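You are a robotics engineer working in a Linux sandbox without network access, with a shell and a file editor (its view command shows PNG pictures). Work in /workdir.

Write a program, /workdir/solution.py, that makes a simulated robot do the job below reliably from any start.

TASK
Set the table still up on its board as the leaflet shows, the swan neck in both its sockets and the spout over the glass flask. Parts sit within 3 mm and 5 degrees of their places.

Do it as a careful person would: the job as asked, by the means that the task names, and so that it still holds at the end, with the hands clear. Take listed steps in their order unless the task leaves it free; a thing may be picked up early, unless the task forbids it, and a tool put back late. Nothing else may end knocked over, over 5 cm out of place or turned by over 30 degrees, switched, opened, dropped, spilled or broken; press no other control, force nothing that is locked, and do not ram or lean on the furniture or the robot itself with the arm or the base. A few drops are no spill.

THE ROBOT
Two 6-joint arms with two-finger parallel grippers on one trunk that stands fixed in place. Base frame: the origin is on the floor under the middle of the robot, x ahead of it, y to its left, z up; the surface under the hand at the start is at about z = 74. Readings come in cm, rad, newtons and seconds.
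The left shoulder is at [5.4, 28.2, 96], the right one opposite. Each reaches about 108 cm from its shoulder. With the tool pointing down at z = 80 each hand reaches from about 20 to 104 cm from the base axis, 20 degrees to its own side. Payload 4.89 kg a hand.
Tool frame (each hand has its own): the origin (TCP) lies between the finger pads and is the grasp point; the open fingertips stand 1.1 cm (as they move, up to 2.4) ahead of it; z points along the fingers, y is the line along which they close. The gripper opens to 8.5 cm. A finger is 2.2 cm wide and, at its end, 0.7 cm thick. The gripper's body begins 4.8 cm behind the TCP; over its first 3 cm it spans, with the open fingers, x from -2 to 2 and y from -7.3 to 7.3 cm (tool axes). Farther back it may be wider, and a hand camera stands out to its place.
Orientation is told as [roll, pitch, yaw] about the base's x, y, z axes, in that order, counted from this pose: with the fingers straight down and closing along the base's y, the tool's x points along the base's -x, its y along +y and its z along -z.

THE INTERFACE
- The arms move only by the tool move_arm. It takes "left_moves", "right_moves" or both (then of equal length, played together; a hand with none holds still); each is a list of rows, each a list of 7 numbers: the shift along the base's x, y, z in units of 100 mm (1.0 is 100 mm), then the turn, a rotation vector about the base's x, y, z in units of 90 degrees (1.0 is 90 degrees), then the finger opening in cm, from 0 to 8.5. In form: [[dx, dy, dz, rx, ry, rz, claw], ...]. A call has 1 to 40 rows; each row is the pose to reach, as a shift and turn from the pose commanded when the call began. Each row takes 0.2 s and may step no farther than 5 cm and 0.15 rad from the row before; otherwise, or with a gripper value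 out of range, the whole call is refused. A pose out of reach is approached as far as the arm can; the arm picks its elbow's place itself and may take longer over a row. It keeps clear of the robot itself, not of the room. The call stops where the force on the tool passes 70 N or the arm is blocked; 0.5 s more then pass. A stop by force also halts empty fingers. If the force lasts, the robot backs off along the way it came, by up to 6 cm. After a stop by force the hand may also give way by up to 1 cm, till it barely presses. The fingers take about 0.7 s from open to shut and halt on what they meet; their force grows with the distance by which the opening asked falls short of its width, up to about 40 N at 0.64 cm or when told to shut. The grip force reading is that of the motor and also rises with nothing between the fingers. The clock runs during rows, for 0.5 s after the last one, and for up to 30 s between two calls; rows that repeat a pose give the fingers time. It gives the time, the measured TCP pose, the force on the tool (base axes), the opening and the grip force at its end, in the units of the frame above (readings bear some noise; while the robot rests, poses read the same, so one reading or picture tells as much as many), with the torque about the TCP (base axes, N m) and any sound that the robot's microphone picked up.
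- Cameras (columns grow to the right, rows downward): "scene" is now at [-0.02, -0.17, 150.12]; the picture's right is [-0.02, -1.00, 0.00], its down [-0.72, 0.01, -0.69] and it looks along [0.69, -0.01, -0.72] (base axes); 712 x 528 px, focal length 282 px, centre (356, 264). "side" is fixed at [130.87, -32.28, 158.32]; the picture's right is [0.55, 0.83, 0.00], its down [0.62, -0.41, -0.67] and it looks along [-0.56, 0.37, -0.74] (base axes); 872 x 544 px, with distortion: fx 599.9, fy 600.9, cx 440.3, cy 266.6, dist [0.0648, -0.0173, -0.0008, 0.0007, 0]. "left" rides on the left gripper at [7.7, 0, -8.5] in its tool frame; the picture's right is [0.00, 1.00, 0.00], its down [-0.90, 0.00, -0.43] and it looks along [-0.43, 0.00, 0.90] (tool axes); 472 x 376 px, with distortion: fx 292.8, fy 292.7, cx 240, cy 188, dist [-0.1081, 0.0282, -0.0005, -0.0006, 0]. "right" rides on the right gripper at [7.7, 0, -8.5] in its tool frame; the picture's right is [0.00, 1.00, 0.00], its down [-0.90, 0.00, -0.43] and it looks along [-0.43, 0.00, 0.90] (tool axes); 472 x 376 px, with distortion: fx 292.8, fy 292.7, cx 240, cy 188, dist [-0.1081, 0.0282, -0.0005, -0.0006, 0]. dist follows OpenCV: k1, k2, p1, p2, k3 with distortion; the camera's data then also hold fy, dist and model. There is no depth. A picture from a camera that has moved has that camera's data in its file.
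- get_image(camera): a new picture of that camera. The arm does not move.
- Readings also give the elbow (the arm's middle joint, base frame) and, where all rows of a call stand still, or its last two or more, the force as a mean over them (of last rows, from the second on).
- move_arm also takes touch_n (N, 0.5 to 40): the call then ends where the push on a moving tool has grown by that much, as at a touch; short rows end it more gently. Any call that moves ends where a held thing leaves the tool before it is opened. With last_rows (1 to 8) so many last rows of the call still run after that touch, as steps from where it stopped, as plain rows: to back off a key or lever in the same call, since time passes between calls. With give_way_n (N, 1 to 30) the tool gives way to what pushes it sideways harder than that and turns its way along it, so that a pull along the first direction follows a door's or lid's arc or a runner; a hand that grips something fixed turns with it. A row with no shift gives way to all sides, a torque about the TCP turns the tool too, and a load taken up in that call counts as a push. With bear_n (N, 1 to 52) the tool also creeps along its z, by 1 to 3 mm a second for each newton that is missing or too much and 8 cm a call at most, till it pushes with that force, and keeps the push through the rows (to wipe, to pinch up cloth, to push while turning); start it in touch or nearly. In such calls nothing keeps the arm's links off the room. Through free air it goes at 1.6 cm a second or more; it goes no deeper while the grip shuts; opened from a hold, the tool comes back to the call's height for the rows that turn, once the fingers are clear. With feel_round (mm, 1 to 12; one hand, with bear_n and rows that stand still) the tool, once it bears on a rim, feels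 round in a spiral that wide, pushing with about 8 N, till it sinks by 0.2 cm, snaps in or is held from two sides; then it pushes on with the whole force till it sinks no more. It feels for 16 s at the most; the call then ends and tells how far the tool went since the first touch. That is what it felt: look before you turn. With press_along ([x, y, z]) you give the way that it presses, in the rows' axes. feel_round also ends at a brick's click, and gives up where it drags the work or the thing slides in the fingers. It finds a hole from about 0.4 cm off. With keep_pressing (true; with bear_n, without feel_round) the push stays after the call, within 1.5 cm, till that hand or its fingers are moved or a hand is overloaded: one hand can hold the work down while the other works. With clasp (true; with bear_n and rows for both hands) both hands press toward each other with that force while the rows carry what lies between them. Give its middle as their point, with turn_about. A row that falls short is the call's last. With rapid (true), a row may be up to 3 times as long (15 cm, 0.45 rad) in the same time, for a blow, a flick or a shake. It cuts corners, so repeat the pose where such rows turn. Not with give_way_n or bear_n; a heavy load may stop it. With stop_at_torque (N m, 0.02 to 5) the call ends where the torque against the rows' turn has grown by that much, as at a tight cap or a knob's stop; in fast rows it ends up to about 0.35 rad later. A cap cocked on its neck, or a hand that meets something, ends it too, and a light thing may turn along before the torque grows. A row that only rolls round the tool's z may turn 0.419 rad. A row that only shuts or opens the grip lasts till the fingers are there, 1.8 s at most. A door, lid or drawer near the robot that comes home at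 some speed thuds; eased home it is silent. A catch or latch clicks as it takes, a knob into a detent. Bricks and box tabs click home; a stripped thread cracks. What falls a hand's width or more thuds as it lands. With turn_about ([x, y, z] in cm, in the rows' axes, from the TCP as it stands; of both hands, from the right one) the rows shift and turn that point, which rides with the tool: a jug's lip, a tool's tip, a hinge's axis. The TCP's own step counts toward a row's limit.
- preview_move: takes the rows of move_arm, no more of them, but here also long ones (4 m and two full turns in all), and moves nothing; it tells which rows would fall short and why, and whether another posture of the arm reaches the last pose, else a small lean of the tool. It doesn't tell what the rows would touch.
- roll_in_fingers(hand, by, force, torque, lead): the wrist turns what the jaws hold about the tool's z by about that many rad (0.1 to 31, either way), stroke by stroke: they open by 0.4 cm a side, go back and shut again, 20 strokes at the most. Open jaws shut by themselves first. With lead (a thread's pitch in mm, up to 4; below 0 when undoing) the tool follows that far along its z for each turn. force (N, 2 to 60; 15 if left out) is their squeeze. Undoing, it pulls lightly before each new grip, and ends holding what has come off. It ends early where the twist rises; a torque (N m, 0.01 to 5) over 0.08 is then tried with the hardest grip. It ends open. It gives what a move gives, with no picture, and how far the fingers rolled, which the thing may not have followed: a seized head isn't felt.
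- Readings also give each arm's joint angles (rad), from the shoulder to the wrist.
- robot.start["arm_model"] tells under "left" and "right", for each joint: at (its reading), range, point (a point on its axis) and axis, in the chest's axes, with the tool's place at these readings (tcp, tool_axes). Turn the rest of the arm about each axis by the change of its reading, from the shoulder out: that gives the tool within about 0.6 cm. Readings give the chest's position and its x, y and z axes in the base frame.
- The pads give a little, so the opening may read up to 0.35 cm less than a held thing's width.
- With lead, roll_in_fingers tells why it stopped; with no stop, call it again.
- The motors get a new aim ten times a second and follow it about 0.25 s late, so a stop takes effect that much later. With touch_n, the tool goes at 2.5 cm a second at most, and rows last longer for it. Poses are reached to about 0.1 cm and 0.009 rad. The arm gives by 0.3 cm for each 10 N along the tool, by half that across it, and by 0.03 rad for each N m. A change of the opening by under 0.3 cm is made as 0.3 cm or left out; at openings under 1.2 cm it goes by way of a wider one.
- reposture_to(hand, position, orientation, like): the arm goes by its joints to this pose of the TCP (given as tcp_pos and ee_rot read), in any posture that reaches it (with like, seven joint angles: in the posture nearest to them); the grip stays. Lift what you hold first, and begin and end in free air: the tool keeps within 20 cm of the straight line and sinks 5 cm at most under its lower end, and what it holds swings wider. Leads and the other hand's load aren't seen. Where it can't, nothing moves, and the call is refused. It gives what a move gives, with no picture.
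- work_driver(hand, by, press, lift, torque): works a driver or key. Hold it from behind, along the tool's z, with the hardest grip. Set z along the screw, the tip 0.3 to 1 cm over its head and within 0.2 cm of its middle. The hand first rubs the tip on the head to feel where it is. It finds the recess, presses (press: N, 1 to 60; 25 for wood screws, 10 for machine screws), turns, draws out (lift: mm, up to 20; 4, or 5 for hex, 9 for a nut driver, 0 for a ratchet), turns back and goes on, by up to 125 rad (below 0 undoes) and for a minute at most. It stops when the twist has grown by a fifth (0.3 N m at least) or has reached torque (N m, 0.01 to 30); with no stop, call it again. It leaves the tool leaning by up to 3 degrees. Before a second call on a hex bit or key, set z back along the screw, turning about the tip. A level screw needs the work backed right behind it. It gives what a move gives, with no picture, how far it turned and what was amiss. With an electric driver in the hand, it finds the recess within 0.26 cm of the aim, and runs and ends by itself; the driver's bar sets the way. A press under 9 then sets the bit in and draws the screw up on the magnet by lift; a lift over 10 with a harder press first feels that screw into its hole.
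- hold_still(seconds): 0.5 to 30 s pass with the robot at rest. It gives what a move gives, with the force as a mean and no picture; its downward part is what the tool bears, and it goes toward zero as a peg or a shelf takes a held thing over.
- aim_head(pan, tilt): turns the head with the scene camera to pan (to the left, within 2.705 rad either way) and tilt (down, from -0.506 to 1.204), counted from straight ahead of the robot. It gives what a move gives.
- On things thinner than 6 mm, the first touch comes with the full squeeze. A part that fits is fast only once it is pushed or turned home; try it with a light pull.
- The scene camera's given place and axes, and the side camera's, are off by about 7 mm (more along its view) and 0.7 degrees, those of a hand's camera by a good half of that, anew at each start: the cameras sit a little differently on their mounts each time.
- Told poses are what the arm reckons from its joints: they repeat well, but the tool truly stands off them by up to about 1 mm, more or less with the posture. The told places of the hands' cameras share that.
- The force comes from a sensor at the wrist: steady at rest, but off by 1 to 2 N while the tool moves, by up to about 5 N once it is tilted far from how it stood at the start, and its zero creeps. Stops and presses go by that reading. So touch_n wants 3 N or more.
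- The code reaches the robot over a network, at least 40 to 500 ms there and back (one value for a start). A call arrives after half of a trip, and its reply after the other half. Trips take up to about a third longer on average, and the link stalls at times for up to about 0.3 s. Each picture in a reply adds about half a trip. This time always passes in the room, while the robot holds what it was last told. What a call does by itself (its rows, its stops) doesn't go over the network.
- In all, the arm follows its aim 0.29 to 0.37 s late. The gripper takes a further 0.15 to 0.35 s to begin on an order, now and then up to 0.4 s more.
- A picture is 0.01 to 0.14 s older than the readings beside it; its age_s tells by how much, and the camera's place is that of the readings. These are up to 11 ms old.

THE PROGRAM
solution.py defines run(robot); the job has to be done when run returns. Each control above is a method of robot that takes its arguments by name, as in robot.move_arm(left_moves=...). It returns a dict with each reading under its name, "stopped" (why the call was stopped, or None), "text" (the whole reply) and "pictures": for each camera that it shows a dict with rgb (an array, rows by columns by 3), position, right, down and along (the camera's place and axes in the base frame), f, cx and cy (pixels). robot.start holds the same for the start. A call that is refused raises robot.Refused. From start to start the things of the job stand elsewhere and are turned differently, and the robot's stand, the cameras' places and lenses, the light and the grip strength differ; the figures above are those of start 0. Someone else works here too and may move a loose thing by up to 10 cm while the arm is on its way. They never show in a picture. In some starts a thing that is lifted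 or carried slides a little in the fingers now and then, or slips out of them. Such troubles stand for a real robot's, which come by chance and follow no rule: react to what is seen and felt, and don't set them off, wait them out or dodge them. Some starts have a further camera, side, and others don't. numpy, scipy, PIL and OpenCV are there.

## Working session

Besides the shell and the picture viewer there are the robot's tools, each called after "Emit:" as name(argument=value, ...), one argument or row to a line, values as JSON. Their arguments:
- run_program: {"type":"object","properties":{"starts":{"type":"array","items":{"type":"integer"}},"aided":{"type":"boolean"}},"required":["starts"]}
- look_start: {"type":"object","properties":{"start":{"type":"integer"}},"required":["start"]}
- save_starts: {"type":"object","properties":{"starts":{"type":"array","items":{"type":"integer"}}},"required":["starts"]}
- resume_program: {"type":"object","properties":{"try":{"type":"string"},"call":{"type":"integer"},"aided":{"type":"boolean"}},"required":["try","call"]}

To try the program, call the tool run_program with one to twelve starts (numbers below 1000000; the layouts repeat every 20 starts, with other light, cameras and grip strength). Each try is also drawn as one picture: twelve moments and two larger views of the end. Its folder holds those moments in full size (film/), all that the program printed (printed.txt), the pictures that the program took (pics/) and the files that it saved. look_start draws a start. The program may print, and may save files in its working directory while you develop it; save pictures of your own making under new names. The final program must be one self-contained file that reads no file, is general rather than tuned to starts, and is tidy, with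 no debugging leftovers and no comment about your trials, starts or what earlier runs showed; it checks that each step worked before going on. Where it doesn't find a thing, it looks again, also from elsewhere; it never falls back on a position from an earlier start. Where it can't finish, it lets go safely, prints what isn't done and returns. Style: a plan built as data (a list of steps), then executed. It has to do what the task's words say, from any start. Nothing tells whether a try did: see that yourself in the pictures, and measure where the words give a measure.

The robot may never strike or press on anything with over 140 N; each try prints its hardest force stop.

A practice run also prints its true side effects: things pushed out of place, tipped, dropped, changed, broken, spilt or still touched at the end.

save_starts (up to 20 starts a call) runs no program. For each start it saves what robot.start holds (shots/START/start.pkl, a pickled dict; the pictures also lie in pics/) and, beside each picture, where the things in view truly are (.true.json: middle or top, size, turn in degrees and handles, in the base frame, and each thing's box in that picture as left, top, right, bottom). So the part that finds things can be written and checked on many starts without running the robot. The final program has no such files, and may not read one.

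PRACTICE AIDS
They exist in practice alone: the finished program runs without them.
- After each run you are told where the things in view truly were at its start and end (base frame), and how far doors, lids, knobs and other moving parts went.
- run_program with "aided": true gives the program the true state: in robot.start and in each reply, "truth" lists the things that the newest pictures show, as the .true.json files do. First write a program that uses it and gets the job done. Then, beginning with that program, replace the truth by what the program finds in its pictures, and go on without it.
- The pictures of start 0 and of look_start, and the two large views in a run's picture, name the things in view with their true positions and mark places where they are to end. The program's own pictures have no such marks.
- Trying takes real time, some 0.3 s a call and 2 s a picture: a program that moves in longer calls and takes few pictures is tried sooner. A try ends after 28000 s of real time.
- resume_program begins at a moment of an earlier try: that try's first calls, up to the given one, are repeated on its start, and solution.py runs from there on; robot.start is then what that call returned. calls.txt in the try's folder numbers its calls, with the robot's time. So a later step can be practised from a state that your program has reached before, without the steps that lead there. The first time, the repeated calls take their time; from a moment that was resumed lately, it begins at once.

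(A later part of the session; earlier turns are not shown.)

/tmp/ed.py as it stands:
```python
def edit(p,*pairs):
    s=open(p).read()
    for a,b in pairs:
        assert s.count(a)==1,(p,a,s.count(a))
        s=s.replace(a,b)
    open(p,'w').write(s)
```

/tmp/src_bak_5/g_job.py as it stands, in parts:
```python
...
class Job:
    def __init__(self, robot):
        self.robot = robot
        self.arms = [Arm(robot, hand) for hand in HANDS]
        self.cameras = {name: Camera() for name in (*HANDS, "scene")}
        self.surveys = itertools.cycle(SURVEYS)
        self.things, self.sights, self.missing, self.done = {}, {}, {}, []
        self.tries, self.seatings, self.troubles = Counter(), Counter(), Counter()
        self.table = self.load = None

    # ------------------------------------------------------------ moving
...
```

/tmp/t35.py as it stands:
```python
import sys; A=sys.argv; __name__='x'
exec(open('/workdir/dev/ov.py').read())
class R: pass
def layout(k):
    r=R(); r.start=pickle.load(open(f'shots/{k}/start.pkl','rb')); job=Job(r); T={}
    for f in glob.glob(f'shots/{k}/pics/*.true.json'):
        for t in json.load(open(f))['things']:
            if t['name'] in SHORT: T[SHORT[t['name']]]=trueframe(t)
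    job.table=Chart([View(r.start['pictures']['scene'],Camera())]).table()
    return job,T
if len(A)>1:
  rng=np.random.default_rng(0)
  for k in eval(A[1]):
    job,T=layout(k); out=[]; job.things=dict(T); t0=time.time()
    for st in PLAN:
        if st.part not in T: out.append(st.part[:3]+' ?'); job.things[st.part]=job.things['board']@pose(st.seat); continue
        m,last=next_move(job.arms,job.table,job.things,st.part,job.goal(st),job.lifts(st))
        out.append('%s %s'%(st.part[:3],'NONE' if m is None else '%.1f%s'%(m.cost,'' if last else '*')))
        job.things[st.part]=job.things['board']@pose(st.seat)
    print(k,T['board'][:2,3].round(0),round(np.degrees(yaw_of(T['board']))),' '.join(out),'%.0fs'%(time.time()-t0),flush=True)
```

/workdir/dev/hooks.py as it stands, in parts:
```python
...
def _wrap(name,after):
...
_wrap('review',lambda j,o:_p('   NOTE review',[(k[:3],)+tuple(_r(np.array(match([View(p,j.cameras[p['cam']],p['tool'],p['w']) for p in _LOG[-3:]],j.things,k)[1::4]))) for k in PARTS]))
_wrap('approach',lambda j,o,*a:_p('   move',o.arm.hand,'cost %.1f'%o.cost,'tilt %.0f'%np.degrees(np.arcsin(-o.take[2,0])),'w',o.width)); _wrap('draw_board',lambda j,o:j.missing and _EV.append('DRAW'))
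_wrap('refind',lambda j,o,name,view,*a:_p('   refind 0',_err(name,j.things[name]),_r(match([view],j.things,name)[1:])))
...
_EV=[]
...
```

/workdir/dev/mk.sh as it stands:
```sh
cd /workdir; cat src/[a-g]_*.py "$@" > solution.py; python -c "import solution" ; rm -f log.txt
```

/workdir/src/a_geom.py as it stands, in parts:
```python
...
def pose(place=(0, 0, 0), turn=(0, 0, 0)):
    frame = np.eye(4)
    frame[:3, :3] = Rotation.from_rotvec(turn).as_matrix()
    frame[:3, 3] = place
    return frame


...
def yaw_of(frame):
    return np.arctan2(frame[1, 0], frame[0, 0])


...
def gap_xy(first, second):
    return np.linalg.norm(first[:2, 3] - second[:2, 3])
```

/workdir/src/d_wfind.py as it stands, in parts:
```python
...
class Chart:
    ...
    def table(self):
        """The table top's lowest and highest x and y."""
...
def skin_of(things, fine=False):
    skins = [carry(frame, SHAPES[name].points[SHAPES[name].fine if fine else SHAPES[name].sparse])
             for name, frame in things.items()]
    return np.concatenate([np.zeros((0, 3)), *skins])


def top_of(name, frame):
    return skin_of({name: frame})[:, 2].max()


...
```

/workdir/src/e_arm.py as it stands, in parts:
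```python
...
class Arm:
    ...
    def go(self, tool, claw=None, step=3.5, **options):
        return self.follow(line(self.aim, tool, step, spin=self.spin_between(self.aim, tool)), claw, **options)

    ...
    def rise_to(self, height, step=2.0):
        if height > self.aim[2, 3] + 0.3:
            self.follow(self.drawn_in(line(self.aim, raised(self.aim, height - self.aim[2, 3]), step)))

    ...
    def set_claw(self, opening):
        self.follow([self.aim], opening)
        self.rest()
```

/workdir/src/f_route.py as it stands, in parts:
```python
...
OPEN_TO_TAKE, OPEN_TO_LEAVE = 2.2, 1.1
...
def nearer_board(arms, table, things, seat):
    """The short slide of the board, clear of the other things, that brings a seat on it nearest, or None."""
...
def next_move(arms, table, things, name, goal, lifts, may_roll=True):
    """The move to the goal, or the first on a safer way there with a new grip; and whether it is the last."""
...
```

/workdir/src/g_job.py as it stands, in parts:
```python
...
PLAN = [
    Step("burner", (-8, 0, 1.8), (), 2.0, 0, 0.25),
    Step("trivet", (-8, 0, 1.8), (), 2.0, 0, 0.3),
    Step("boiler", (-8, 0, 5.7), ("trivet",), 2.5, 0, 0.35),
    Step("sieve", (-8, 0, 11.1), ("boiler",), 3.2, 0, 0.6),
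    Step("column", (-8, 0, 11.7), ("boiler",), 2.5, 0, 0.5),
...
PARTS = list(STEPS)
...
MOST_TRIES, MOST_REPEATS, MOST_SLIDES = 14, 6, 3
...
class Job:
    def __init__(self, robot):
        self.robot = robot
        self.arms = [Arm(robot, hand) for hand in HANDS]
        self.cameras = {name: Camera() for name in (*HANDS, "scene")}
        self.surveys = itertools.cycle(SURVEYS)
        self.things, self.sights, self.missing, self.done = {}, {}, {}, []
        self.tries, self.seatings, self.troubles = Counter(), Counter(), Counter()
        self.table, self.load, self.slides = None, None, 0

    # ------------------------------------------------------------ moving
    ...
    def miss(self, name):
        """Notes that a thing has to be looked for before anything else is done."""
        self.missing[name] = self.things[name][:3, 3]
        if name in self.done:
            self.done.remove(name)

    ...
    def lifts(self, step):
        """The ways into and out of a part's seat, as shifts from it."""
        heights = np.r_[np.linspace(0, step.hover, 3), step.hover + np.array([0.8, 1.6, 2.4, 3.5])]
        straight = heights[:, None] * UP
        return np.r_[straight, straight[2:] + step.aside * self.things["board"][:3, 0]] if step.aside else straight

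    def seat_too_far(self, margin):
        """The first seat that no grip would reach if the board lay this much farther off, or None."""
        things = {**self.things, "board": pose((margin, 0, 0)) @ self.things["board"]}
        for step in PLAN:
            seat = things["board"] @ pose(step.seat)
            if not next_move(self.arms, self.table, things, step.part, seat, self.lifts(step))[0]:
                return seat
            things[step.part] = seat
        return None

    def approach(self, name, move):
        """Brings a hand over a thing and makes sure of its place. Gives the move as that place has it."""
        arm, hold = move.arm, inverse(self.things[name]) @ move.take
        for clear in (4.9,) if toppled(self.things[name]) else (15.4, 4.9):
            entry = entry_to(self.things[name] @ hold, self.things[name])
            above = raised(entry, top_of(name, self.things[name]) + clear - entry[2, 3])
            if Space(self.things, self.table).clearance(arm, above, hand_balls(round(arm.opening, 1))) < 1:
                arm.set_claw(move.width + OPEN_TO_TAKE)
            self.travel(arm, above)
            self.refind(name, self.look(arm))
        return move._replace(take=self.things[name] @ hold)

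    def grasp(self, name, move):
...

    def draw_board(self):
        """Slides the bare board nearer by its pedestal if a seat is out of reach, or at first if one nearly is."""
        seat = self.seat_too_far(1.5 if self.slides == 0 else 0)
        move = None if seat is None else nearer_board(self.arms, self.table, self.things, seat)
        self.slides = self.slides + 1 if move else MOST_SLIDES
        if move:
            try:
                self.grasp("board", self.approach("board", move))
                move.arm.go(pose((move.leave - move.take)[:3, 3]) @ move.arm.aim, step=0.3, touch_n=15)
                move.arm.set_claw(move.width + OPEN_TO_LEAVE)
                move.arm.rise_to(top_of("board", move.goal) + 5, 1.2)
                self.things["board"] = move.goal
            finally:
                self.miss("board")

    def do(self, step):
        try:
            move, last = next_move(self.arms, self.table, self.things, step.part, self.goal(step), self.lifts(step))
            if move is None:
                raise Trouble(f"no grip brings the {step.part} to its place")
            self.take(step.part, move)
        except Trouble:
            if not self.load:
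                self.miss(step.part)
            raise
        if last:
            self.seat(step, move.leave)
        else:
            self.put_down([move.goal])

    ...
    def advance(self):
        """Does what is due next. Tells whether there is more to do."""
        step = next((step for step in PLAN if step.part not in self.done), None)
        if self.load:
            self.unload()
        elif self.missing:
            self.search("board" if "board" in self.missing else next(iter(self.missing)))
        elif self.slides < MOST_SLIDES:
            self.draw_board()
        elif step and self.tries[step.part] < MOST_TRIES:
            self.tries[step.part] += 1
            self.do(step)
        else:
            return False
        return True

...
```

```bash
cd /workdir; sh dev/mk.sh dev/hooks.py
```

```text
(no output)
```

Emit:
run_program(
  starts=[7,27],
  aided=true,
)

```text
start 7: the program ran to its end; ended at 869 s after 342 calls; force stops 0; side effects: none; picture: runs/033_start7/film.png
truly, at the start (base frame, cm): still board middle [88.7, 4.5, 79.1], turned 20.0 degrees; spirit burner middle [66.1, 13.6, 75.7], turned -117.0 degrees; iron trivet middle [70.5, 25.0, 76.2], turned -21.0 degrees; copper boiler middle [71.4, 50.5, 77.5], turned 123.0 degrees; brass sieve middle [57.5, 42.4, 75.7], turned -132.0 degrees; copper column middle [91.4, 39.9, 76.5], turned 83.0 degrees; onion dome middle [61.2, -3.1, 76.9], turned 150.0 degrees; copper cooler middle [67.9, -30.2, 78.5], turned -139.0 degrees; swan neck pipe middle [87.1, -21.9, 80.2], turned -80.0 degrees; glass flask middle [57.8, 13.7, 76.5], turned -124.0 degrees; pipe rest middle [87.1, -21.9, 77.7], turned -80.0 degrees; leaflet middle [109.0, 40.8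, 87.3], turned -93.0 degrees
truly, at the end (base frame, cm): still board middle [86.4, 0.9, 79.1], turned 24.0 degrees; spirit burner middle [79.0, -2.4, 77.5], turned -122.0 degrees; iron trivet middle [79.1, -2.4, 78.0], turned 24.0 degrees; copper boiler middle [79.1, -2.4, 83.2], turned 87.0 degrees; brass sieve middle [79.1, -2.4, 86.8], turned -167.0 degrees; copper column middle [79.2, -2.4, 88.2], turned 62.0 degrees; onion dome middle [79.1, -2.4, 92.6], turned 144.0 degrees; copper cooler middle [92.5, 3.8, 86.3], turned 24.0 degrees; swan neck pipe middle [85.0, 0.3, 94.4], turned 25.0 degrees; glass flask middle [96.5, 5.4, 78.3], turned -85.0 degrees
Setback: the board is not where it was.
The still is set up.
highs | search boa, DRAW, search boa, DRAW, search boa, slid nec, search nec=done
final bur 0.10, tri 0.05, boi 0.05, sie 0.05, col 0.12, dom 0.05, fla 0.06, coo 0.17, nec 0.03

start 27: the program ran to its end; ended at 1031 s after 420 calls; force stops 0; side effects: none; picture: runs/033_start27/film.png
truly, at the start (base frame, cm): still board middle [88.7, 4.5, 79.1], turned 20.0 degrees; spirit burner middle [66.1, 13.6, 75.7], turned -117.0 degrees; iron trivet middle [70.5, 25.0, 76.2], turned -21.0 degrees; copper boiler middle [71.4, 50.5, 77.5], turned 123.0 degrees; brass sieve middle [57.5, 42.4, 75.7], turned -132.0 degrees; copper column middle [91.4, 39.9, 76.5], turned 83.0 degrees; onion dome middle [61.2, -3.1, 76.9], turned 150.0 degrees; copper cooler middle [67.9, -30.2, 78.5], turned -139.0 degrees; swan neck pipe middle [87.1, -21.9, 80.2], turned -80.0 degrees; glass flask middle [57.8, 13.7, 76.5], turned -124.0 degrees; pipe rest middle [87.1, -21.9, 77.7], turned -80.0 degrees
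truly, at the end (base frame, cm): still board middle [84.4, -3.2, 79.1], turned 20.0 degrees; spirit burner middle [76.9, -5.9, 77.5], turned -127.0 degrees; iron trivet middle [76.9, -5.8, 78.0], turned -100.0 degrees; copper boiler middle [76.8, -5.8, 83.2], turned 79.0 degrees; brass sieve middle [76.8, -5.8, 86.8], turned -172.0 degrees; copper column middle [76.9, -5.9, 88.2], turned 57.0 degrees; onion dome middle [76.9, -5.9, 92.6], turned 129.0 degrees; copper cooler middle [90.8, -0.9, 86.3], turned 19.0 degrees; swan neck pipe middle [83.1, -3.7, 94.4], turned 20.0 degrees; glass flask middle [94.7, 0.5, 78.3], turned -134.0 degrees
Setback: the board is not where it was.
Setback: it slipped out of the fingers.
Setback: it slipped out of the fingers.
Setback: it slipped out of the fingers.
The still is set up.
highs | DRAW, search boa, search boa, search bur, search boi, search boi, search dom, slid nec, slid nec, search nec=done
final bur 0.04, tri 0.14, boi 0.16, sie 0.16, col 0.04, dom 0.04, fla 0.07, coo 0.08, nec 0.11
```

```bash
cd /workdir; for s in 7 27; do awk '/^== burner/{exit} {print}' runs/033_start$s/log.txt | grep -v "survey" | cut -c1-230; echo; done
```

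```text
36   move l 32 draw_board/approach/travel t 119.7 [92.97, 6.26, 99.47] F [0.5, 0.9, 0.6] M [-0.13, 0.11, -0.03] w 8.51 0.0  
37   look 15 draw_board/approach 
   refind 0 board err [-0.16, -0.01, 0.03] -0.1 [0.68, 0.58, 0.88, 1.0, 659.0]
38   move l 11 draw_board/approach/travel t 123.8 [92.99, 6.32, 89.05] F [0.6, 0.9, 0.6] M [-0.11, 0.13, -0.02] w 8.51 0.1  
39   look 16 draw_board/approach 
   TROUBLE the board is not where it was
40   move l 10 search/look_round/travel t 127.5 [83.05, 6.99, 98.04] F [0.9, 0.2, 0.2] M [-0.03, 0.14, 0.01] w 8.51 0.1  
41   move l 1 search/look_round t 128.8 [83.06, 6.99, 98.04] F [0.7, 0.3, 0.4] M [-0.04, 0.11, 0.0] w 8.51 0.2  
42   hold l 0 search/look_round t 130.1 [83.06, 6.99, 98.04] F [0.4, 0.3, 0.2] M [-0.03, 0.07, 0.0] w 8.51 0.1  
43   look 17 search/look_round 
44   move l 18 search/look_round/travel t 135.3 [82.93, 0.35, 97.97] F [0.4, 0.4, 0.0] M [-0.05, 0.07, 0.0] w 8.51 0.1  
45   move l 1 search/look_round t 136.5 [82.93, 0.36, 97.99] F [-0.2, 0.3, 0.1] M [-0.05, 0.0, 0.0] w 8.51 0.0  
46   hold l 0 search/look_round t 137.9 [82.93, 0.36, 97.98] F [0.0, 0.3, -0.1] M [-0.05, 0.01, 0.0] w 8.51 0.0  
47   look 18 search/look_round 
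48   move l 31 search/look_round/travel t 145.7 [87.7, 10.83, 98.02] F [-0.1, -0.5, 0.0] M [0.06, -0.01, -0.01] w 8.51 0.1  
49   move l 1 search/look_round t 146.9 [87.7, 10.82, 98.01] F [-0.3, -0.1, 0.3] M [0.01, -0.03, -0.01] w 8.51 0.0  
50   hold l 0 search/look_round t 148.3 [87.7, 10.82, 98.01] F [-0.3, -0.5, 0.2] M [0.06, -0.03, -0.01] w 8.51 0.1  
51   look 19 search/look_round 
   NOTE search board err [-0.19, -0.02, 0.0] -0.6 lean 0 False
52   move l 24 draw_board/approach/travel t 162.1 [98.59, 1.0, 99.55] F [0.5, 1.5, 0.2] M [-0.21, 0.1, -0.12] w 8.51 0.0  
53   look 20 draw_board/approach 
   refind 0 board err [-0.18, -0.01, 0.01] -0.5 [0.56, 0.51, 0.85, 0.93, 447.0]
54   move l 11 draw_board/approach/travel t 166.2 [98.64, 0.99, 88.93] F [0.7, 1.3, 0.5] M [-0.18, 0.14, -0.1] w 8.51 0.1  
55   look 21 draw_board/approach 
   refind 0 board err [-0.18, -0.01, 0.02] -0.5 [0.39, 0.38, 0.9, 0.9, 819.0]
   move left cost 2.1 tilt 34 w 6.5
56   move l 1 draw_board/grasp t 168.5 [98.64, 0.99, 88.94] F [0.4, 1.2, 0.2] M [-0.18, 0.09, -0.08] w 8.51 0.1  
57   move l 18 draw_board/grasp t 173.1 [98.62, 1.12, 82.28] F [0.6, 1.2, 0.4] M [-0.16, 0.11, -0.09] w 8.51 0.1  
58   look 22 draw_board/grasp 
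   refind 0 board err [-0.15, 0.01, 0.07] -0.6 [0.5, 0.5, 0.86, 0.66, 1004.0]
59   move l 1 draw_board/grasp t 176.7 [98.6, 1.11, 82.3] F [0.2, 1.6, 0.2] M [0.1, -0.01, 0.14] w 6.56 20.5  
60   hold l 0 draw_board/grasp t 178.0 [98.6, 1.11, 82.28] F [-1.2, -0.1, 0.0] M [0.14, -0.05, 0.03] w 6.56 20.9  
61   move l 17 draw_board t 182.5 [94.54, 2.18, 82.26] F [3.0, 1.3, -0.3] M [-0.56, 0.3, -0.09] w 6.56 20.8  
62   move l 1 draw_board t 184.1 [94.5, 2.17, 82.26] F [0.8, 1.8, -0.2] M [-0.25, 0.1, -0.14] w 7.68 0.0  
63   hold l 0 draw_board t 185.5 [94.5, 2.18, 82.26] F [0.2, 2.1, -0.4] M [-0.28, 0.03, -0.14] w 7.68 0.2  
64   move l 9 draw_board t 188.3 [94.5, 2.16, 89.07] F [0.7, 1.3, -0.1] M [-0.19, 0.1, -0.11] w 7.68 0.1  
65   move l 12 search/look_round/travel t 191.7 [84.22, 2.87, 98.04] F [0.2, -0.5, 0.5] M [0.07, 0.04, -0.01] w 7.65 0.0  
66   move l 1 search/look_round t 193.4 [84.22, 2.88, 98.02] F [0.1, -0.3, -0.5] M [0.04, 0.02, -0.01] w 8.51 0.0  
67   hold l 0 search/look_round t 194.7 [84.22, 2.88, 98.02] F [0.0, -0.4, -0.2] M [0.05, 0.01, -0.01] w 8.51 0.1  
68   look 23 search/look_round 
69   move l 18 search/look_round/travel t 199.9 [81.21, -2.61, 97.99] F [0.2, 0.2, -0.2] M [-0.03, 0.05, 0.0] w 8.51 0.1  
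70   move l 1 search/look_round t 201.1 [81.22, -2.6, 97.99] F [0.4, -0.2, -0.2] M [0.01, 0.09, 0.0] w 8.51 0.1  
71   hold l 0 search/look_round t 202.5 [81.22, -2.6, 97.99] F [0.1, -0.3, -0.1] M [0.02, 0.04, 0.0] w 8.51 0.0  
72   look 24 search/look_round 
73   move l 31 search/look_round/travel t 210.2 [86.24, 7.2, 98.05] F [0.0, 0.1, 0.1] M [-0.02, 0.01, 0.0] w 8.51 0.0  
74   move l 1 search/look_round t 211.5 [86.25, 7.2, 98.04] F [0.1, 0.1, -0.2] M [-0.02, 0.02, -0.01] w 8.51 0.1  
75   hold l 0 search/look_round t 212.8 [86.25, 7.2, 98.04] F [0.1, 0.0, -0.1] M [-0.01, 0.02, 0.0] w 8.51 0.2  
76   look 25 search/look_round 
   NOTE search board err [-0.2, -0.08, 0.0] -0.2 lean 0 False
77   move l 23 draw_board/approach/travel t 230.7 [94.59, 2.11, 99.46] F [0.2, 1.3, 0.3] M [-0.19, 0.07, -0.06] w 8.51 0.0  
78   look 26 draw_board/approach 
   refind 0 board err [-0.19, -0.08, 0.01] -0.2 [0.6, 0.52, 0.87, 0.95, 612.0]
79   move l 11 draw_board/approach/travel t 234.9 [94.57, 2.11, 88.99] F [0.7, 0.3, 0.2] M [-0.05, 0.11, -0.01] w 8.51 0.1  
80   look 27 draw_board/approach 
   refind 0 board err [-0.18, -0.08, 0.03] -0.2 [0.46, 0.4, 0.91, 0.92, 842.0]
   move left cost 1.2 tilt 27 w 6.5
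81   move l 1 draw_board/grasp t 237.2 [94.57, 2.11, 88.98] F [0.5, 0.9, 0.7] M [-0.1, 0.11, -0.03] w 8.51 0.1  
82   move l 18 draw_board/grasp t 241.8 [94.6, 2.06, 82.34] F [0.7, 1.2, 0.5] M [-0.15, 0.14, -0.07] w 8.51 0.1  
83   look 28 draw_board/grasp 
   refind 0 board err [-0.16, -0.07, 0.07] -0.3 [0.47, 0.48, 0.88, 0.77, 993.0]
84   move l 1 draw_board/grasp t 245.5 [94.5, 2.04, 82.35] F [0.2, 2.5, 0.2] M [-0.24, 0.24, -0.09] w 6.56 20.8  
85   hold l 0 draw_board/grasp t 246.8 [94.51, 2.04, 82.34] F [-0.4, 0.4, 0.7] M [0.23, -0.03, 0.28] w 6.59 20.7  
86   move l 17 draw_board t 251.2 [90.55, 3.1, 82.28] F [-0.9, 0.9, 0.4] M [0.41, -0.1, 0.12] w 6.56 20.9  
87   move l 1 draw_board t 252.7 [90.53, 3.1, 82.29] F [0.2, 0.8, 0.3] M [-0.11, 0.06, -0.04] w 7.65 0.1  
88   hold l 0 draw_board t 254.1 [90.53, 3.1, 82.29] F [0.2, 0.7, 0.5] M [-0.11, 0.07, -0.04] w 7.65 0.0  
89   move l 9 draw_board t 256.9 [90.5, 3.11, 89.09] F [0.9, 1.0, 0.0] M [-0.15, 0.13, -0.07] w 7.65 0.1  
90   move l 11 search/look_round/travel t 260.1 [80.91, 3.74, 97.99] F [0.2, -0.3, 0.0] M [0.04, 0.04, -0.01] w 7.65 0.0  
91   move l 1 search/look_round t 261.6 [80.91, 3.74, 98.02] F [0.3, 0.1, 0.2] M [-0.02, 0.04, 0.0] w 8.51 0.0  
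92   hold l 0 search/look_round t 262.9 [80.91, 3.74, 98.02] F [0.2, -0.1, 0.0] M [0.01, 0.03, -0.01] w 8.51 0.1  
93   look 29 search/look_round 
94   move l 18 search/look_round/travel t 268.1 [80.95, -3.08, 98.02] F [0.4, 0.6, 0.2] M [-0.08, 0.08, 0.01] w 8.51 0.1  
95   move l 1 search/look_round t 269.3 [80.95, -3.07, 98.03] F [-0.4, 0.1, 0.2] M [-0.01, -0.03, 0.0] w 8.51 0.0  
96   hold l 0 search/look_round t 270.7 [80.95, -3.07, 98.02] F [-0.4, 0.0, 0.1] M [0.0, -0.04, 0.01] w 8.51 0.0  
97   look 30 search/look_round 
98   move l 31 search/look_round/travel t 278.5 [86.22, 7.21, 97.99] F [0.0, -0.4, -0.2] M [0.05, 0.0, -0.01] w 8.51 0.1  
99   move l 1 search/look_round t 279.7 [86.22, 7.2, 97.99] F [-0.1, -0.1, 0.4] M [0.01, -0.01, 0.0] w 8.51 0.1  
100   hold l 0 search/look_round t 281.1 [86.22, 7.2, 97.99] F [0.3, 0.0, 0.0] M [-0.01, 0.05, -0.01] w 8.51 0.2  
101   look 31 search/look_round 
   NOTE search board err [-0.17, 0.02, 0.0] 0.2 lean 0 False

36   move l 32 draw_board/approach/travel t 120.1 [93.17, 6.37, 99.47] F [-1.2, 0.3, 1.0] M [-0.03, -0.09, 0.02] w 8.52 0.1  
37   look 15 draw_board/approach 
   refind 0 board err [0.03, 0.07, 0.07] -0.1 [0.68, 0.58, 0.88, 1.0, 669.0]
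38   move l 11 draw_board/approach/travel t 124.2 [93.15, 6.39, 89.09] F [-0.7, -0.3, 1.0] M [0.06, -0.02, 0.03] w 8.52 0.0  
39   look 16 draw_board/approach 
   refind 0 board err [0.03, 0.06, 0.09] -0.0 [0.64, 0.54, 0.88, 0.99, 837.0]
   move left cost 0.8 tilt 21 w 6.5
40   move l 1 draw_board/grasp t 126.4 [93.15, 6.39, 89.09] F [-0.8, -0.1, 1.0] M [0.04, -0.04, 0.03] w 8.52 0.1  
41   move l 18 draw_board/grasp t 131.0 [93.2, 6.37, 82.44] F [-0.6, 0.0, 1.2] M [0.05, -0.02, 0.0] w 8.52 0.1  
42   look 17 draw_board/grasp 
   refind 0 board err [0.03, 0.05, 0.12] -0.1 [0.62, 0.55, 0.89, 0.91, 990.0]
43   move l 1 draw_board/grasp t 134.6 [93.19, 6.37, 82.44] F [0.5, -0.1, 3.1] M [0.34, -0.19, 0.2] w 6.6 25.5  
44   hold l 0 draw_board/grasp t 135.9 [93.19, 6.37, 82.43] F [1.2, 0.4, 3.6] M [0.09, 0.0, 0.19] w 6.6 25.9  
45   move l 17 draw_board t 140.3 [89.13, 7.46, 82.4] F [2.1, -0.2, 0.6] M [0.28, 0.04, 0.11] w 6.6 25.5  
46   move l 1 draw_board t 141.9 [89.12, 7.46, 82.4] F [-0.5, -0.5, 0.9] M [0.12, 0.01, 0.02] w 7.63 0.0  
47   hold l 0 draw_board t 143.4 [89.12, 7.46, 82.39] F [-0.4, -0.1, 0.7] M [0.06, 0.01, 0.0] w 7.63 0.2  
48   move l 9 draw_board t 146.3 [89.13, 7.45, 89.17] F [-0.5, -0.6, 0.6] M [0.1, -0.02, 0.02] w 7.63 0.0  
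49   move l 10 search/look_round/travel t 149.3 [79.24, 8.22, 98.02] F [0.7, 0.0, -0.1] M [0.0, 0.12, -0.02] w 7.63 0.0  
50   move l 1 search/look_round t 150.9 [79.24, 8.22, 98.01] F [0.8, -0.1, -0.5] M [0.01, 0.13, -0.03] w 8.52 0.1  
51   hold l 0 search/look_round t 152.3 [79.24, 8.22, 98.01] F [0.7, -0.1, 0.0] M [0.02, 0.11, -0.03] w 8.52 0.1  
52   look 18 search/look_round 
53   move l 18 search/look_round/travel t 157.4 [81.27, 0.68, 97.94] F [0.5, 0.4, 0.3] M [-0.07, 0.08, -0.02] w 8.52 0.0  
54   move l 1 search/look_round t 158.6 [81.28, 0.69, 97.95] F [0.7, 0.3, 0.2] M [-0.05, 0.11, -0.03] w 8.52 0.0  
55   hold l 0 search/look_round t 160.0 [81.28, 0.69, 97.94] F [0.4, 0.4, 0.3] M [-0.05, 0.08, -0.02] w 8.52 0.0  
56   look 19 search/look_round 
57   move l 31 search/look_round/travel t 167.8 [86.23, 11.45, 98.02] F [0.2, 0.0, -0.1] M [0.01, 0.02, 0.01] w 8.52 0.0  
58   move l 1 search/look_round t 169.0 [86.23, 11.45, 98.03] F [0.2, 0.2, -0.2] M [-0.02, 0.02, 0.0] w 8.52 0.1  
59   hold l 0 search/look_round t 170.4 [86.23, 11.45, 98.03] F [-0.1, 0.1, -0.3] M [-0.01, -0.02, 0.01] w 8.52 0.0  
60   look 20 search/look_round 
   NOTE search board err [0.11, 0.06, 0.02] 0.2 lean 0 False
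```

```bash
cd /workdir; grep -l "NOTE search board" runs/*/log.txt; for f in $(grep -l "NOTE search board" runs/*/log.txt); do grep -E "^==|TROUBLE|NOTE search board" $f | head -8 | tr '\n' ';'; echo; done; grep -A45 "^== burner" runs/033_start27/log.txt | cut -c1-150 | sed -n 14,45p
```

```text
runs/020_start4/log.txt
runs/033_start27/log.txt
runs/033_start7/log.txt
== burner;   TROUBLE dropped;== burner;   TROUBLE the board is not where it was;   NOTE search board err [-0.04, -0.0, 0.01] 0.4 lean 0 False;== burner;== trivet;   TROUBLE dropped;
   NOTE search board err [0.11, 0.06, 0.02] 0.2 lean 0 False;== burner;   TROUBLE the board is not where it was;   NOTE search board err [0.01, 0.07, 0.03] -0.2 lean 0 False;== burner;== trivet;== boiler;   TROUBLE it slipped out of the fingers;
   TROUBLE the board is not where it was;   NOTE search board err [-0.19, -0.02, 0.0] -0.6 lean 0 False;   NOTE search board err [-0.2, -0.08, 0.0] -0.2 lean 0 False;   NOTE search board err [-0.17, 0.02, 0.0] 0.2 lean 0 False;== burner;== trivet;== boiler;== sieve;
69   hold l 0 take/grasp t 211.1 [66.19, 13.56, 76.8] F [0.3, 0.3, 0.4] M [-0.04, 0.06, 0.01] w 4.32 25.2  
70   look 24 take TRUE [66.1, 13.6, 75.7] y-117 t0 z74.0
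71   move l 7 take t 214.1 [66.2, 13.55, 78.76] F [0.2, 0.0, -0.8] M [0.0, 0.03, -0.03] w 4.32 25.8  TRUE [66.1, 13.6, 77.7] y-117 t0 z76.0 inhand [0.
72   move l 20 seat/hover/travel t 219.1 [77.13, 2.94, 80.61] F [0.2, 0.2, 0.0] M [-0.04, 0.04, 0.0] w 4.32 26.1  TRUE [77.1, 3.0, 79.5] y-141 t0 z77.
73   look 25 seat/hover/line_up/watch TRUE [77.1, 3.0, 79.5] y-141 t0 z77.8 inhand [0.1, 0.0, 1.1]
   TROUBLE the board is not where it was
74   move l 19 unload/put_down/travel t 224.9 [66.2, 13.6, 79.31] F [0.8, 0.1, -0.5] M [-0.02, 0.12, 0.0] w 4.32 25.2  TRUE [66.1, 13.6, 78.2] y-117 t
75   move l 28 unload/put_down/lower/past_helper t 230.4 [66.19, 13.57, 76.82] F [0.3, 0.2, 1.0] M [-0.03, 0.07, 0.0] w 4.32 25.8 stopped in row 24 (l
76   hold l 0 unload/put_down/lower t 231.7 [66.18, 13.57, 76.82] F [0.1, 0.0, 0.4] M [-0.01, 0.03, 0.01] w 4.32 25.5  TRUE [66.1, 13.6, 75.7] y-117 t
   lower high 0.02 xy [-0.01, 0.01] turn [0.004, 0.002, -0.0]
77   move l 1 unload/put_down/let_go t 233.4 [66.19, 13.58, 76.82] F [0.0, 0.3, 0.4] M [-0.03, 0.01, -0.01] w 5.44 0.0  
78   hold l 0 unload/put_down/let_go t 234.8 [66.18, 13.58, 76.82] F [0.0, 0.1, 0.6] M [-0.01, 0.0, -0.01] w 5.44 0.0  
79   move l 8 unload/put_down/let_go t 237.4 [66.16, 13.57, 82.41] F [0.4, 0.1, -0.6] M [-0.03, 0.06, -0.02] w 5.44 0.1  
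80   move l 17 search/look_round/travel t 241.8 [79.23, 8.15, 98.0] F [0.4, 0.0, -0.5] M [-0.02, 0.08, -0.01] w 5.44 0.1  
81   move l 1 search/look_round t 243.6 [79.23, 8.17, 98.01] F [0.6, 0.1, -0.5] M [-0.03, 0.11, -0.02] w 8.52 0.1  
82   hold l 0 search/look_round t 244.9 [79.23, 8.17, 98.0] F [0.5, 0.0, -0.4] M [-0.01, 0.09, -0.01] w 8.52 0.0  
83   look 26 search/look_round TRUE [66.1, 13.6, 75.7] y-117 t0 z74.0
84   move l 18 search/look_round/travel t 250.1 [81.26, 0.74, 97.96] F [0.0, 0.2, 0.2] M [-0.03, 0.02, -0.01] w 8.52 0.1  
85   move l 1 search/look_round t 251.3 [81.26, 0.76, 97.96] F [0.4, 0.1, 0.1] M [0.0, 0.07, -0.01] w 8.52 0.1  
86   hold l 0 search/look_round t 252.7 [81.26, 0.75, 97.96] F [0.1, 0.2, 0.1] M [-0.02, 0.03, -0.01] w 8.52 0.0  
87   look 27 search/look_round TRUE [66.1, 13.6, 75.7] y-117 t0 z74.0
88   move l 31 search/look_round/travel t 260.4 [86.29, 11.42, 98.0] F [0.1, -0.3, 0.0] M [0.04, 0.01, -0.01] w 8.52 0.1  
89   move l 1 search/look_round t 261.6 [86.29, 11.42, 98.01] F [-0.1, -0.4, -0.2] M [0.06, -0.01, -0.01] w 8.52 0.1  
90   hold l 0 search/look_round t 262.9 [86.29, 11.42, 98.0] F [0.0, -0.6, -0.1] M [0.08, 0.0, -0.02] w 8.52 0.0  
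91   look 28 search/look_round TRUE [66.1, 13.6, 75.7] y-117 t0 z74.0
   NOTE search board err [0.01, 0.07, 0.03] -0.2 lean 0 False
92   move l 18 search/look_round/travel t 271.3 [60.78, 16.21, 98.03] F [0.9, 0.1, -0.2] M [-0.02, 0.14, -0.01] w 8.52 0.0  
93   move l 1 search/look_round t 272.5 [60.78, 16.2, 98.03] F [0.9, 0.0, 0.0] M [0.01, 0.14, -0.01] w 8.52 0.0  
94   hold l 0 search/look_round t 273.9 [60.78, 16.2, 98.03] F [0.9, 0.1, -0.1] M [0.0, 0.14, -0.02] w 8.52 0.0  
95   look 29 search/look_round TRUE [66.1, 13.6, 75.7] y-117 t0 z74.0
96   move l 18 search/look_round/travel t 279.0 [62.74, 8.69, 98.01] F [0.4, 0.0, -0.1] M [-0.01, 0.08, 0.0] w 8.52 0.1  
97   move l 1 search/look_round t 280.2 [62.74, 8.7, 98.01] F [0.4, 0.3, -0.2] M [-0.05, 0.09, 0.0] w 8.52 0.1  
```

```bash
cd /workdir; python - <<'E'
exec(open('/tmp/ed.py').read())
s=open('src/g_job.py').read()
a=s.index('    def draw_board(self):'); b=s.index('    def do(self, step):')
s=s[:a]+'''    def draw_board(self, move):
        """Slides the board over the table by its pedestal, to be looked at anew."""
        arm = move.arm
        try:
            self.grasp("board", self.approach("board", move))
            arm.go(pose((move.leave - move.take)[:3, 3]) @ arm.aim, step=0.3, touch_n=15)
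            arm.set_claw(move.width + OPEN_TO_LEAVE)
            arm.rise_to(top_of("board", move.goal) + 5, 1.2)
        finally:
            self.miss("board")

'''+s[b:]
a=s.index('    def seat_too_far'); b=s.index('    def approach(self')
s=s[:a]+'''    def slide_needed(self):
        """The move that draws the board nearer if a seat on it is out of reach or nearly so, else None."""
        margin = 0.5 if self.tries["board"] else 1.5
        things = {**self.things, "board": pose((margin, 0, 0)) @ self.things["board"]}
        for step in PLAN:
            seat = things["board"] @ pose(step.seat)
            if not next_move(self.arms, self.table, things, step.part, seat, self.lifts(step))[0]:
                return nearer_board(self.arms, self.table, self.things, seat)
            things[step.part] = seat
        return None

'''+s[b:]
open('src/g_job.py','w').write(s)
edit('src/g_job.py',
('''        elif self.slides < MOST_SLIDES:
            self.draw_board()
''','''        elif not self.done and self.tries["board"] < MOST_SLIDES and (move := self.slide_needed()):
            self.tries["board"] += 1
            self.draw_board(move)
'''),
('''        self.table, self.load, self.slides = None, None, 0
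''','''        self.table = self.load = None
'''))
edit('dev/hooks.py',("_wrap('draw_board',lambda j,o:j.missing and _EV.append('DRAW'))","_wrap('draw_board',lambda j,o,m:_EV.append('DRAW'))"))
E
sh dev/mk.sh dev/hooks.py; awk 'length>120' src/*.py
```

```text
(no output)
```

Emit:
run_program(
  starts=[7,23,3,27,15,16],
  aided=true,
)

```text
start 7: the program ran to its end; ended at 739 s after 288 calls; force stops 0; side effects: none; picture: runs/034_start7/film.png
truly, at the start (base frame, cm): still board middle [88.7, 4.5, 79.1], turned 20.0 degrees; spirit burner middle [66.1, 13.6, 75.7], turned -117.0 degrees; iron trivet middle [70.5, 25.0, 76.2], turned -21.0 degrees; copper boiler middle [71.4, 50.5, 77.5], turned 123.0 degrees; brass sieve middle [57.5, 42.4, 75.7], turned -132.0 degrees; copper column middle [91.4, 39.9, 76.5], turned 83.0 degrees; onion dome middle [61.2, -3.1, 76.9], turned 150.0 degrees; copper cooler middle [67.9, -30.2, 78.5], turned -139.0 degrees; swan neck pipe middle [87.1, -21.9, 80.2], turned -80.0 degrees; glass flask middle [57.8, 13.7, 76.5], turned -124.0 degrees; pipe rest middle [87.1, -21.9, 77.7], turned -80.0 degrees; leaflet middle [109.0, 40.8, 87.3], turned -93.0 degrees
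truly, at the end (base frame, cm): still board middle [81.5, -0.6, 79.1], turned 20.0 degrees; spirit burner middle [74.0, -3.4, 77.5], turned -142.0 degrees; iron trivet middle [73.9, -3.4, 78.0], turned 20.0 degrees; copper boiler middle [73.9, -3.4, 83.2], turned 83.0 degrees; brass sieve middle [74.0, -3.4, 86.8], turned -141.0 degrees; copper column middle [74.0, -3.4, 88.2], turned 57.0 degrees; onion dome middle [74.0, -3.4, 92.6], turned 140.0 degrees; copper cooler middle [87.8, 1.7, 86.3], turned 19.0 degrees; swan neck pipe middle [80.0, -1.2, 94.4], turned 21.0 degrees; glass flask middle [91.8, 3.2, 78.3], turned -89.0 degrees
Setback: the board is not where it was.
The still is set up.
highs | search boa, slid nec, search nec=done
final bur 0.07, tri 0.10, boi 0.10, sie 0.07, col 0.07, dom 0.07, fla 0.05, coo 0.04, nec 0.13

start 23: the program ran to its end; ended at 609 s after 286 calls; force stops 0; side effects: none; picture: runs/034_start23/film.png
truly, at the start (base frame, cm): still board middle [76.3, 4.4, 79.1], turned 1.0 degrees; spirit burner middle [51.3, 13.2, 75.7], turned 155.0 degrees; iron trivet middle [74.6, 23.5, 76.2], turned -166.0 degrees; copper boiler middle [55.0, 46.9, 77.5], turned 151.0 degrees; brass sieve middle [51.0, 33.5, 75.7], turned 18.0 degrees; copper column middle [75.9, 49.0, 76.5], turned 7.0 degrees; onion dome middle [56.2, -30.0, 76.9], turned -138.0 degrees; copper cooler middle [61.9, -18.8, 78.5], turned 161.0 degrees; swan neck pipe middle [77.4, -27.3, 80.2], turned -61.0 degrees; glass flask middle [60.1, -6.9, 76.5], turned -28.0 degrees; pipe rest middle [77.4, -27.3, 77.7], turned -61.0 degrees
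truly, at the end (base frame, cm): still board middle [76.3, 4.4, 79.1], turned 1.0 degrees; spirit burner middle [68.4, 4.3, 77.5], turned 141.0 degrees; iron trivet middle [68.3, 4.3, 78.0], turned -120.0 degrees; copper boiler middle [68.3, 4.3, 83.2], turned 126.0 degrees; brass sieve middle [68.3, 4.2, 86.8], turned -22.0 degrees; copper column middle [68.4, 4.3, 88.2], turned -8.0 degrees; onion dome middle [68.4, 4.2, 92.6], turned -107.0 degrees; copper cooler middle [83.1, 4.4, 86.3], turned 1.0 degrees; swan neck pipe middle [74.9, 4.3, 94.4], turned 0.0 degrees; glass flask middle [87.2, 4.5, 78.3], turned 2.0 degrees
The still is set up.
highs | slid coo, search coo=done, search nec=done
final bur 0.11, tri 0.04, boi 0.04, sie 0.06, col 0.11, dom 0.12, fla 0.13, coo 0.14, nec 0.12

start 3: the program ran to its end; ended at 732 s after 327 calls; force stops 0; side effects: none; picture: runs/034_start3/film.png
truly, at the start (base frame, cm): still board middle [76.3, 4.4, 79.1], turned 1.0 degrees; spirit burner middle [51.3, 13.2, 75.7], turned 155.0 degrees; iron trivet middle [74.6, 23.5, 76.2], turned -166.0 degrees; copper boiler middle [55.0, 46.9, 77.5], turned 151.0 degrees; brass sieve middle [51.0, 33.5, 75.7], turned 18.0 degrees; copper column middle [75.9, 49.0, 76.5], turned 7.0 degrees; onion dome middle [56.2, -30.0, 76.9], turned -138.0 degrees; copper cooler middle [61.9, -18.8, 78.5], turned 161.0 degrees; swan neck pipe middle [77.4, -27.3, 80.2], turned -61.0 degrees; glass flask middle [60.1, -6.9, 76.5], turned -28.0 degrees; leaflet middle [98.5, 36.1, 87.3], turned -84.0 degrees; pipe rest middle [77.4, -27.3, 77.7], turned -61.0 degrees
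truly, at the end (base frame, cm): still board middle [76.3, 4.4, 79.1], turned 1.0 degrees; spirit burner middle [68.4, 4.3, 77.5], turned 141.0 degrees; iron trivet middle [68.3, 4.3, 78.0], turned 122.0 degrees; copper boiler middle [68.4, 4.3, 83.2], turned 122.0 degrees; brass sieve middle [68.4, 4.3, 86.8], turned 15.0 degrees; copper column middle [68.4, 4.2, 88.2], turned -10.0 degrees; onion dome middle [68.4, 4.2, 92.6], turned -123.0 degrees; copper cooler middle [83.1, 4.4, 86.3], turned 0.0 degrees; swan neck pipe middle [74.9, 4.3, 94.4], turned 1.0 degrees; glass flask middle [87.2, 4.5, 78.3], turned 2.0 degrees
Setback: the sieve is not where it was.
Setback: it slipped out of the fingers.
The still is set up.
highs | search sie, search dom, slid coo, search coo=done, slid nec, search nec=done
final bur 0.11, tri 0.04, boi 0.11, sie 0.11, col 0.12, dom 0.12, fla 0.13, coo 0.12, nec 0.12

start 27: the program ran to its end; ended at 749 s after 302 calls; force stops 0; side effects: none; picture: runs/034_start27/film.png
truly, at the start (base frame, cm): still board middle [88.7, 4.5, 79.1], turned 20.0 degrees; spirit burner middle [66.1, 13.6, 75.7], turned -117.0 degrees; iron trivet middle [70.5, 25.0, 76.2], turned -21.0 degrees; copper boiler middle [71.4, 50.5, 77.5], turned 123.0 degrees; brass sieve middle [57.5, 42.4, 75.7], turned -132.0 degrees; copper column middle [91.4, 39.9, 76.5], turned 83.0 degrees; onion dome middle [61.2, -3.1, 76.9], turned 150.0 degrees; copper cooler middle [67.9, -30.2, 78.5], turned -139.0 degrees; swan neck pipe middle [87.1, -21.9, 80.2], turned -80.0 degrees; glass flask middle [57.8, 13.7, 76.5], turned -124.0 degrees; pipe rest middle [87.1, -21.9, 77.7], turned -80.0 degrees
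truly, at the end (base frame, cm): still board middle [84.6, 5.7, 79.1], turned 20.0 degrees; spirit burner middle [77.1, 3.0, 77.5], turned -141.0 degrees; iron trivet middle [77.2, 2.9, 78.0], turned 20.0 degrees; copper boiler middle [77.1, 2.9, 83.2], turned 83.0 degrees; brass sieve middle [77.1, 3.0, 86.8], turned -154.0 degrees; copper column middle [77.1, 2.9, 88.2], turned 58.0 degrees; onion dome middle [77.2, 2.9, 92.6], turned 155.0 degrees; copper cooler middle [91.0, 8.0, 86.3], turned 20.0 degrees; swan neck pipe middle [83.3, 5.2, 94.4], turned 21.0 degrees; glass flask middle [94.9, 9.4, 78.3], turned -89.0 degrees
The still is set up.
highs | DRAW, search boa, slid sie, search sie=done, slid nec, search nec=done
final bur 0.04, tri 0.13, boi 0.07, sie 0.04, col 0.07, dom 0.13, fla 0.07, coo 0.09, nec 0.11

start 15: the program ran to its end; ended at 607 s after 285 calls; force stops 0; side effects: none; picture: runs/034_start15/film.png
truly, at the start (base frame, cm): still board middle [78.3, -4.1, 79.1], turned -171.0 degrees; spirit burner middle [74.4, 13.5, 75.7], turned -99.0 degrees; iron trivet middle [86.7, 14.3, 76.2], turned 135.0 degrees; copper boiler middle [64.3, 45.4, 77.5], turned -161.0 degrees; brass sieve middle [88.4, 31.4, 75.7], turned -82.0 degrees; copper column middle [81.0, 45.0, 76.5], turned -135.0 degrees; onion dome middle [53.2, -3.9, 76.9], turned -133.0 degrees; copper cooler middle [62.2, -36.3, 78.5], turned -104.0 degrees; swan neck pipe middle [89.7, -32.1, 80.2], turned -80.0 degrees; glass flask middle [102.0, -9.4, 76.5], turned -146.0 degrees; pipe rest middle [89.7, -32.1, 77.7], turned -80.0 degrees
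truly, at the end (base frame, cm): still board middle [78.3, -4.0, 79.1], turned -171.0 degrees; spirit burner middle [86.2, -2.8, 77.5], turned -119.0 degrees; iron trivet middle [86.2, -2.7, 78.0], turned 69.0 degrees; copper boiler middle [86.3, -2.7, 83.2], turned 163.0 degrees; brass sieve middle [86.2, -2.8, 86.8], turned -103.0 degrees; copper column middle [86.3, -2.7, 88.2], turned -171.0 degrees; onion dome middle [86.3, -2.8, 92.6], turned -139.0 degrees; copper cooler middle [71.7, -5.0, 86.3], turned -171.0 degrees; swan neck pipe middle [79.9, -3.7, 94.4], turned -171.0 degrees; glass flask middle [67.4, -5.7, 78.3], turned -163.0 degrees
Setback: the flask is not where it was.
The still is set up.
highs | search fla, search nec=done
final bur 0.05, tri 0.05, boi 0.11, sie 0.05, col 0.11, dom 0.11, fla 0.04, coo 0.06, nec 0.14

start 16: the program ran to its end; ended at 652 s after 305 calls; force stops 0; side effects: none; picture: runs/034_start16/film.png
truly, at the start (base frame, cm): still board middle [82.1, -5.0, 79.1], turned 96.0 degrees; spirit burner middle [63.7, -1.0, 75.7], turned 15.0 degrees; iron trivet middle [81.5, 19.6, 76.2], turned -83.0 degrees; copper boiler middle [64.4, 23.0, 77.5], turned -121.0 degrees; brass sieve middle [55.3, -8.2, 75.7], turned 4.0 degrees; copper column middle [70.2, 39.7, 76.5], turned -178.0 degrees; onion dome middle [65.0, -16.1, 76.9], turned 155.0 degrees; copper cooler middle [68.0, -30.9, 78.5], turned -63.0 degrees; swan neck pipe middle [81.5, -36.2, 80.2], turned -104.0 degrees; glass flask middle [94.2, -20.4, 76.5], turned -4.0 degrees; pipe rest middle [81.5, -36.2, 77.7], turned -104.0 degrees
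truly, at the end (base frame, cm): still board middle [82.1, -5.0, 79.1], turned 96.0 degrees; spirit burner middle [82.9, -13.0, 77.5], turned -9.0 degrees; iron trivet middle [83.0, -13.0, 78.0], turned -145.0 degrees; copper boiler middle [83.0, -13.0, 83.2], turned -166.0 degrees; brass sieve middle [83.0, -13.0, 86.8], turned -21.0 degrees; copper column middle [83.0, -13.0, 88.2], turned 128.0 degrees; onion dome middle [83.0, -13.1, 92.6], turned 148.0 degrees; copper cooler middle [81.5, 1.6, 86.3], turned 95.0 degrees; swan neck pipe middle [82.3, -6.6, 94.4], turned 96.0 degrees; glass flask middle [81.1, 5.8, 78.3], turned 76.0 degrees
Setback: the boiler is not where it was.
The still is set up.
highs | search boi, slid col, search col=done, search nec=done
final bur 0.06, tri 0.08, boi 0.08, sie 0.08, col 0.08, dom 0.16, fla 0.20, coo 0.11, nec 0.12
```

```bash
cd /workdir; cat > /tmp/t39.py <<'E'
import sys; A0=sys.argv[:]; sys.argv=sys.argv[:1]; exec(open('/tmp/t35.py').read())
import matplotlib
E
cat > /tmp/t39.py <<'E'
import sys; A0=sys.argv[:]; sys.argv=sys.argv[:1]; exec(open('/tmp/t35.py').read())
P={n:[] for n in PARTS+['leaflet','board']}
for k in range(20):
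    job,T=layout(k); sk={n:skin_of({n:f},True) for n,f in T.items()}; sk={n:s[s[:,2]>74.05] if n=='leaflet' else s for n,s in sk.items()}
    g=sorted((cKDTree(sk[a][:,:2]).query(sk[b][:,:2])[0].min(),a[:3],b[:3]) for a,b in itertools.combinations(sk,2) if {a,b}!={'neck','rest'})
    far=max((min(gap_xy(T[n],pose(a.foot)) for a in job.arms),n[:3]) for n in PARTS if n in T)
    print(k,job.table.round(0).tolist(),['%.1f %s %s'%x for x in g[:3]],'far %.0f %s'%far)
    for n in P:
        if n in T: P[n].append([*T[n][:2,3],np.degrees(yaw_of(T[n]))])
for n,v in P.items(): v=np.array(v); print(n,v.min(0).round(0),v.max(0).round(0))
print(np.round(np.array(P['neck'])[:,2]))
E
python /tmp/t39.py
```

```text
0 [[50.0, -72.0], [116.0, 60.0]] ['2.5 bur boi', '5.5 boa lea', '6.4 boa dom'] far 86 nec
1 [[40.0, -52.0], [96.0, 74.0]] ['3.2 boa res', '3.8 bur sie', '3.9 tri col'] far 78 nec
2 [[40.0, -63.0], [102.0, 64.0]] ['5.1 sie dom', '5.3 bur dom', '5.8 tri sie'] far 73 nec
3 [[41.0, -60.0], [106.0, 70.0]] ['2.9 boa fla', '3.2 boa lea', '4.5 coo res'] far 73 nec
4 [[44.0, -62.0], [104.0, 66.0]] ['3.5 sie dom', '5.1 bur dom', '6.2 boa res'] far 77 nec
5 [[46.0, -75.0], [111.0, 55.0]] ['4.8 fla res', '6.1 boi dom', '6.4 boa lea'] far 78 tri
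6 [[46.0, -55.0], [94.0, 74.0]] ['3.2 bur tri', '3.5 bur col', '4.6 boa res'] far 75 nec
7 [[50.0, -56.0], [114.0, 74.0]] ['4.1 bur fla', '4.7 boa lea', '5.1 bur tri'] far 85 col
8 [[36.0, -64.0], [100.0, 66.0]] ['2.9 boa res', '4.4 boi col', '4.5 coo fla'] far 66 tri
9 [[39.0, -71.0], [100.0, 74.0]] ['4.2 boa res', '5.4 dom fla', '5.4 bur col'] far 73 nec
10 [[41.0, -60.0], [104.0, 70.0]] ['3.5 bur sie', '4.2 boa lea', '5.9 tri boi'] far 69 col
11 [[38.0, -65.0], [110.0, 66.0]] ['4.5 col lea', '4.8 coo fla', '5.4 boa tri'] far 64 col
12 [[46.0, -74.0], [110.0, 56.0]] ['3.9 boa tri', '4.3 bur dom', '5.1 boa bur'] far 77 tri
13 [[50.0, -64.0], [116.0, 65.0]] ['3.5 boa tri', '4.9 sie dom', '6.0 boa res'] far 99 coo
14 [[40.0, -65.0], [106.0, 66.0]] ['3.9 boa sie', '4.7 boa dom', '7.3 bur tri'] far 72 nec
15 [[52.0, -66.0], [122.0, 64.0]] ['5.2 bur tri', '5.4 boa tri', '6.5 boa fla'] far 101 fla
16 [[51.0, -72.0], [122.0, 60.0]] ['2.5 boa fla', '5.1 boa tri', '6.4 bur sie'] far 91 fla
17 [[43.0, -53.0], [106.0, 74.0]] ['2.9 dom res', '5.0 dom nec', '5.2 bur tri'] far 74 col
18 [[36.0, -70.0], [100.0, 59.0]] ['5.6 col lea', '5.8 boa tri', '6.7 coo fla'] far 69 col
19 [[35.0, -59.0], [102.0, 68.0]] ['4.0 bur col', '4.0 fla res', '5.9 sie col'] far 66 tri
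burner [  42.  -14. -177.] [ 77.  47. 155.]
trivet [  49.   -3. -166.] [ 87.  37. 172.]
boiler [  50.   13. -175.] [ 71.  51. 168.]
sieve [  44.  -17. -178.] [ 88.  42. 136.]
column [  55.    7. -179.] [ 91.  50. 165.]
dome [  39.  -41. -170.] [ 65.  16. 173.]
flask [  41.  -53. -146.] [102.  14. 163.]
cooler [  46.  -45. -158.] [101.  -2. 161.]
neck [  59.  -41. -119.] [ 91. -14. -61.]
leaflet [  90.   14. -103.] [109.  41. -79.]
board [  65.  -14. -172.] [ 92.  12. 170.]
[ -75.  -98.  -97.  -61.  -90. -119. -112.  -80.  -77.  -81.  -70. -100.
  -65. -103. -111.  -80. -104.  -87.  -69.  -85.]
```

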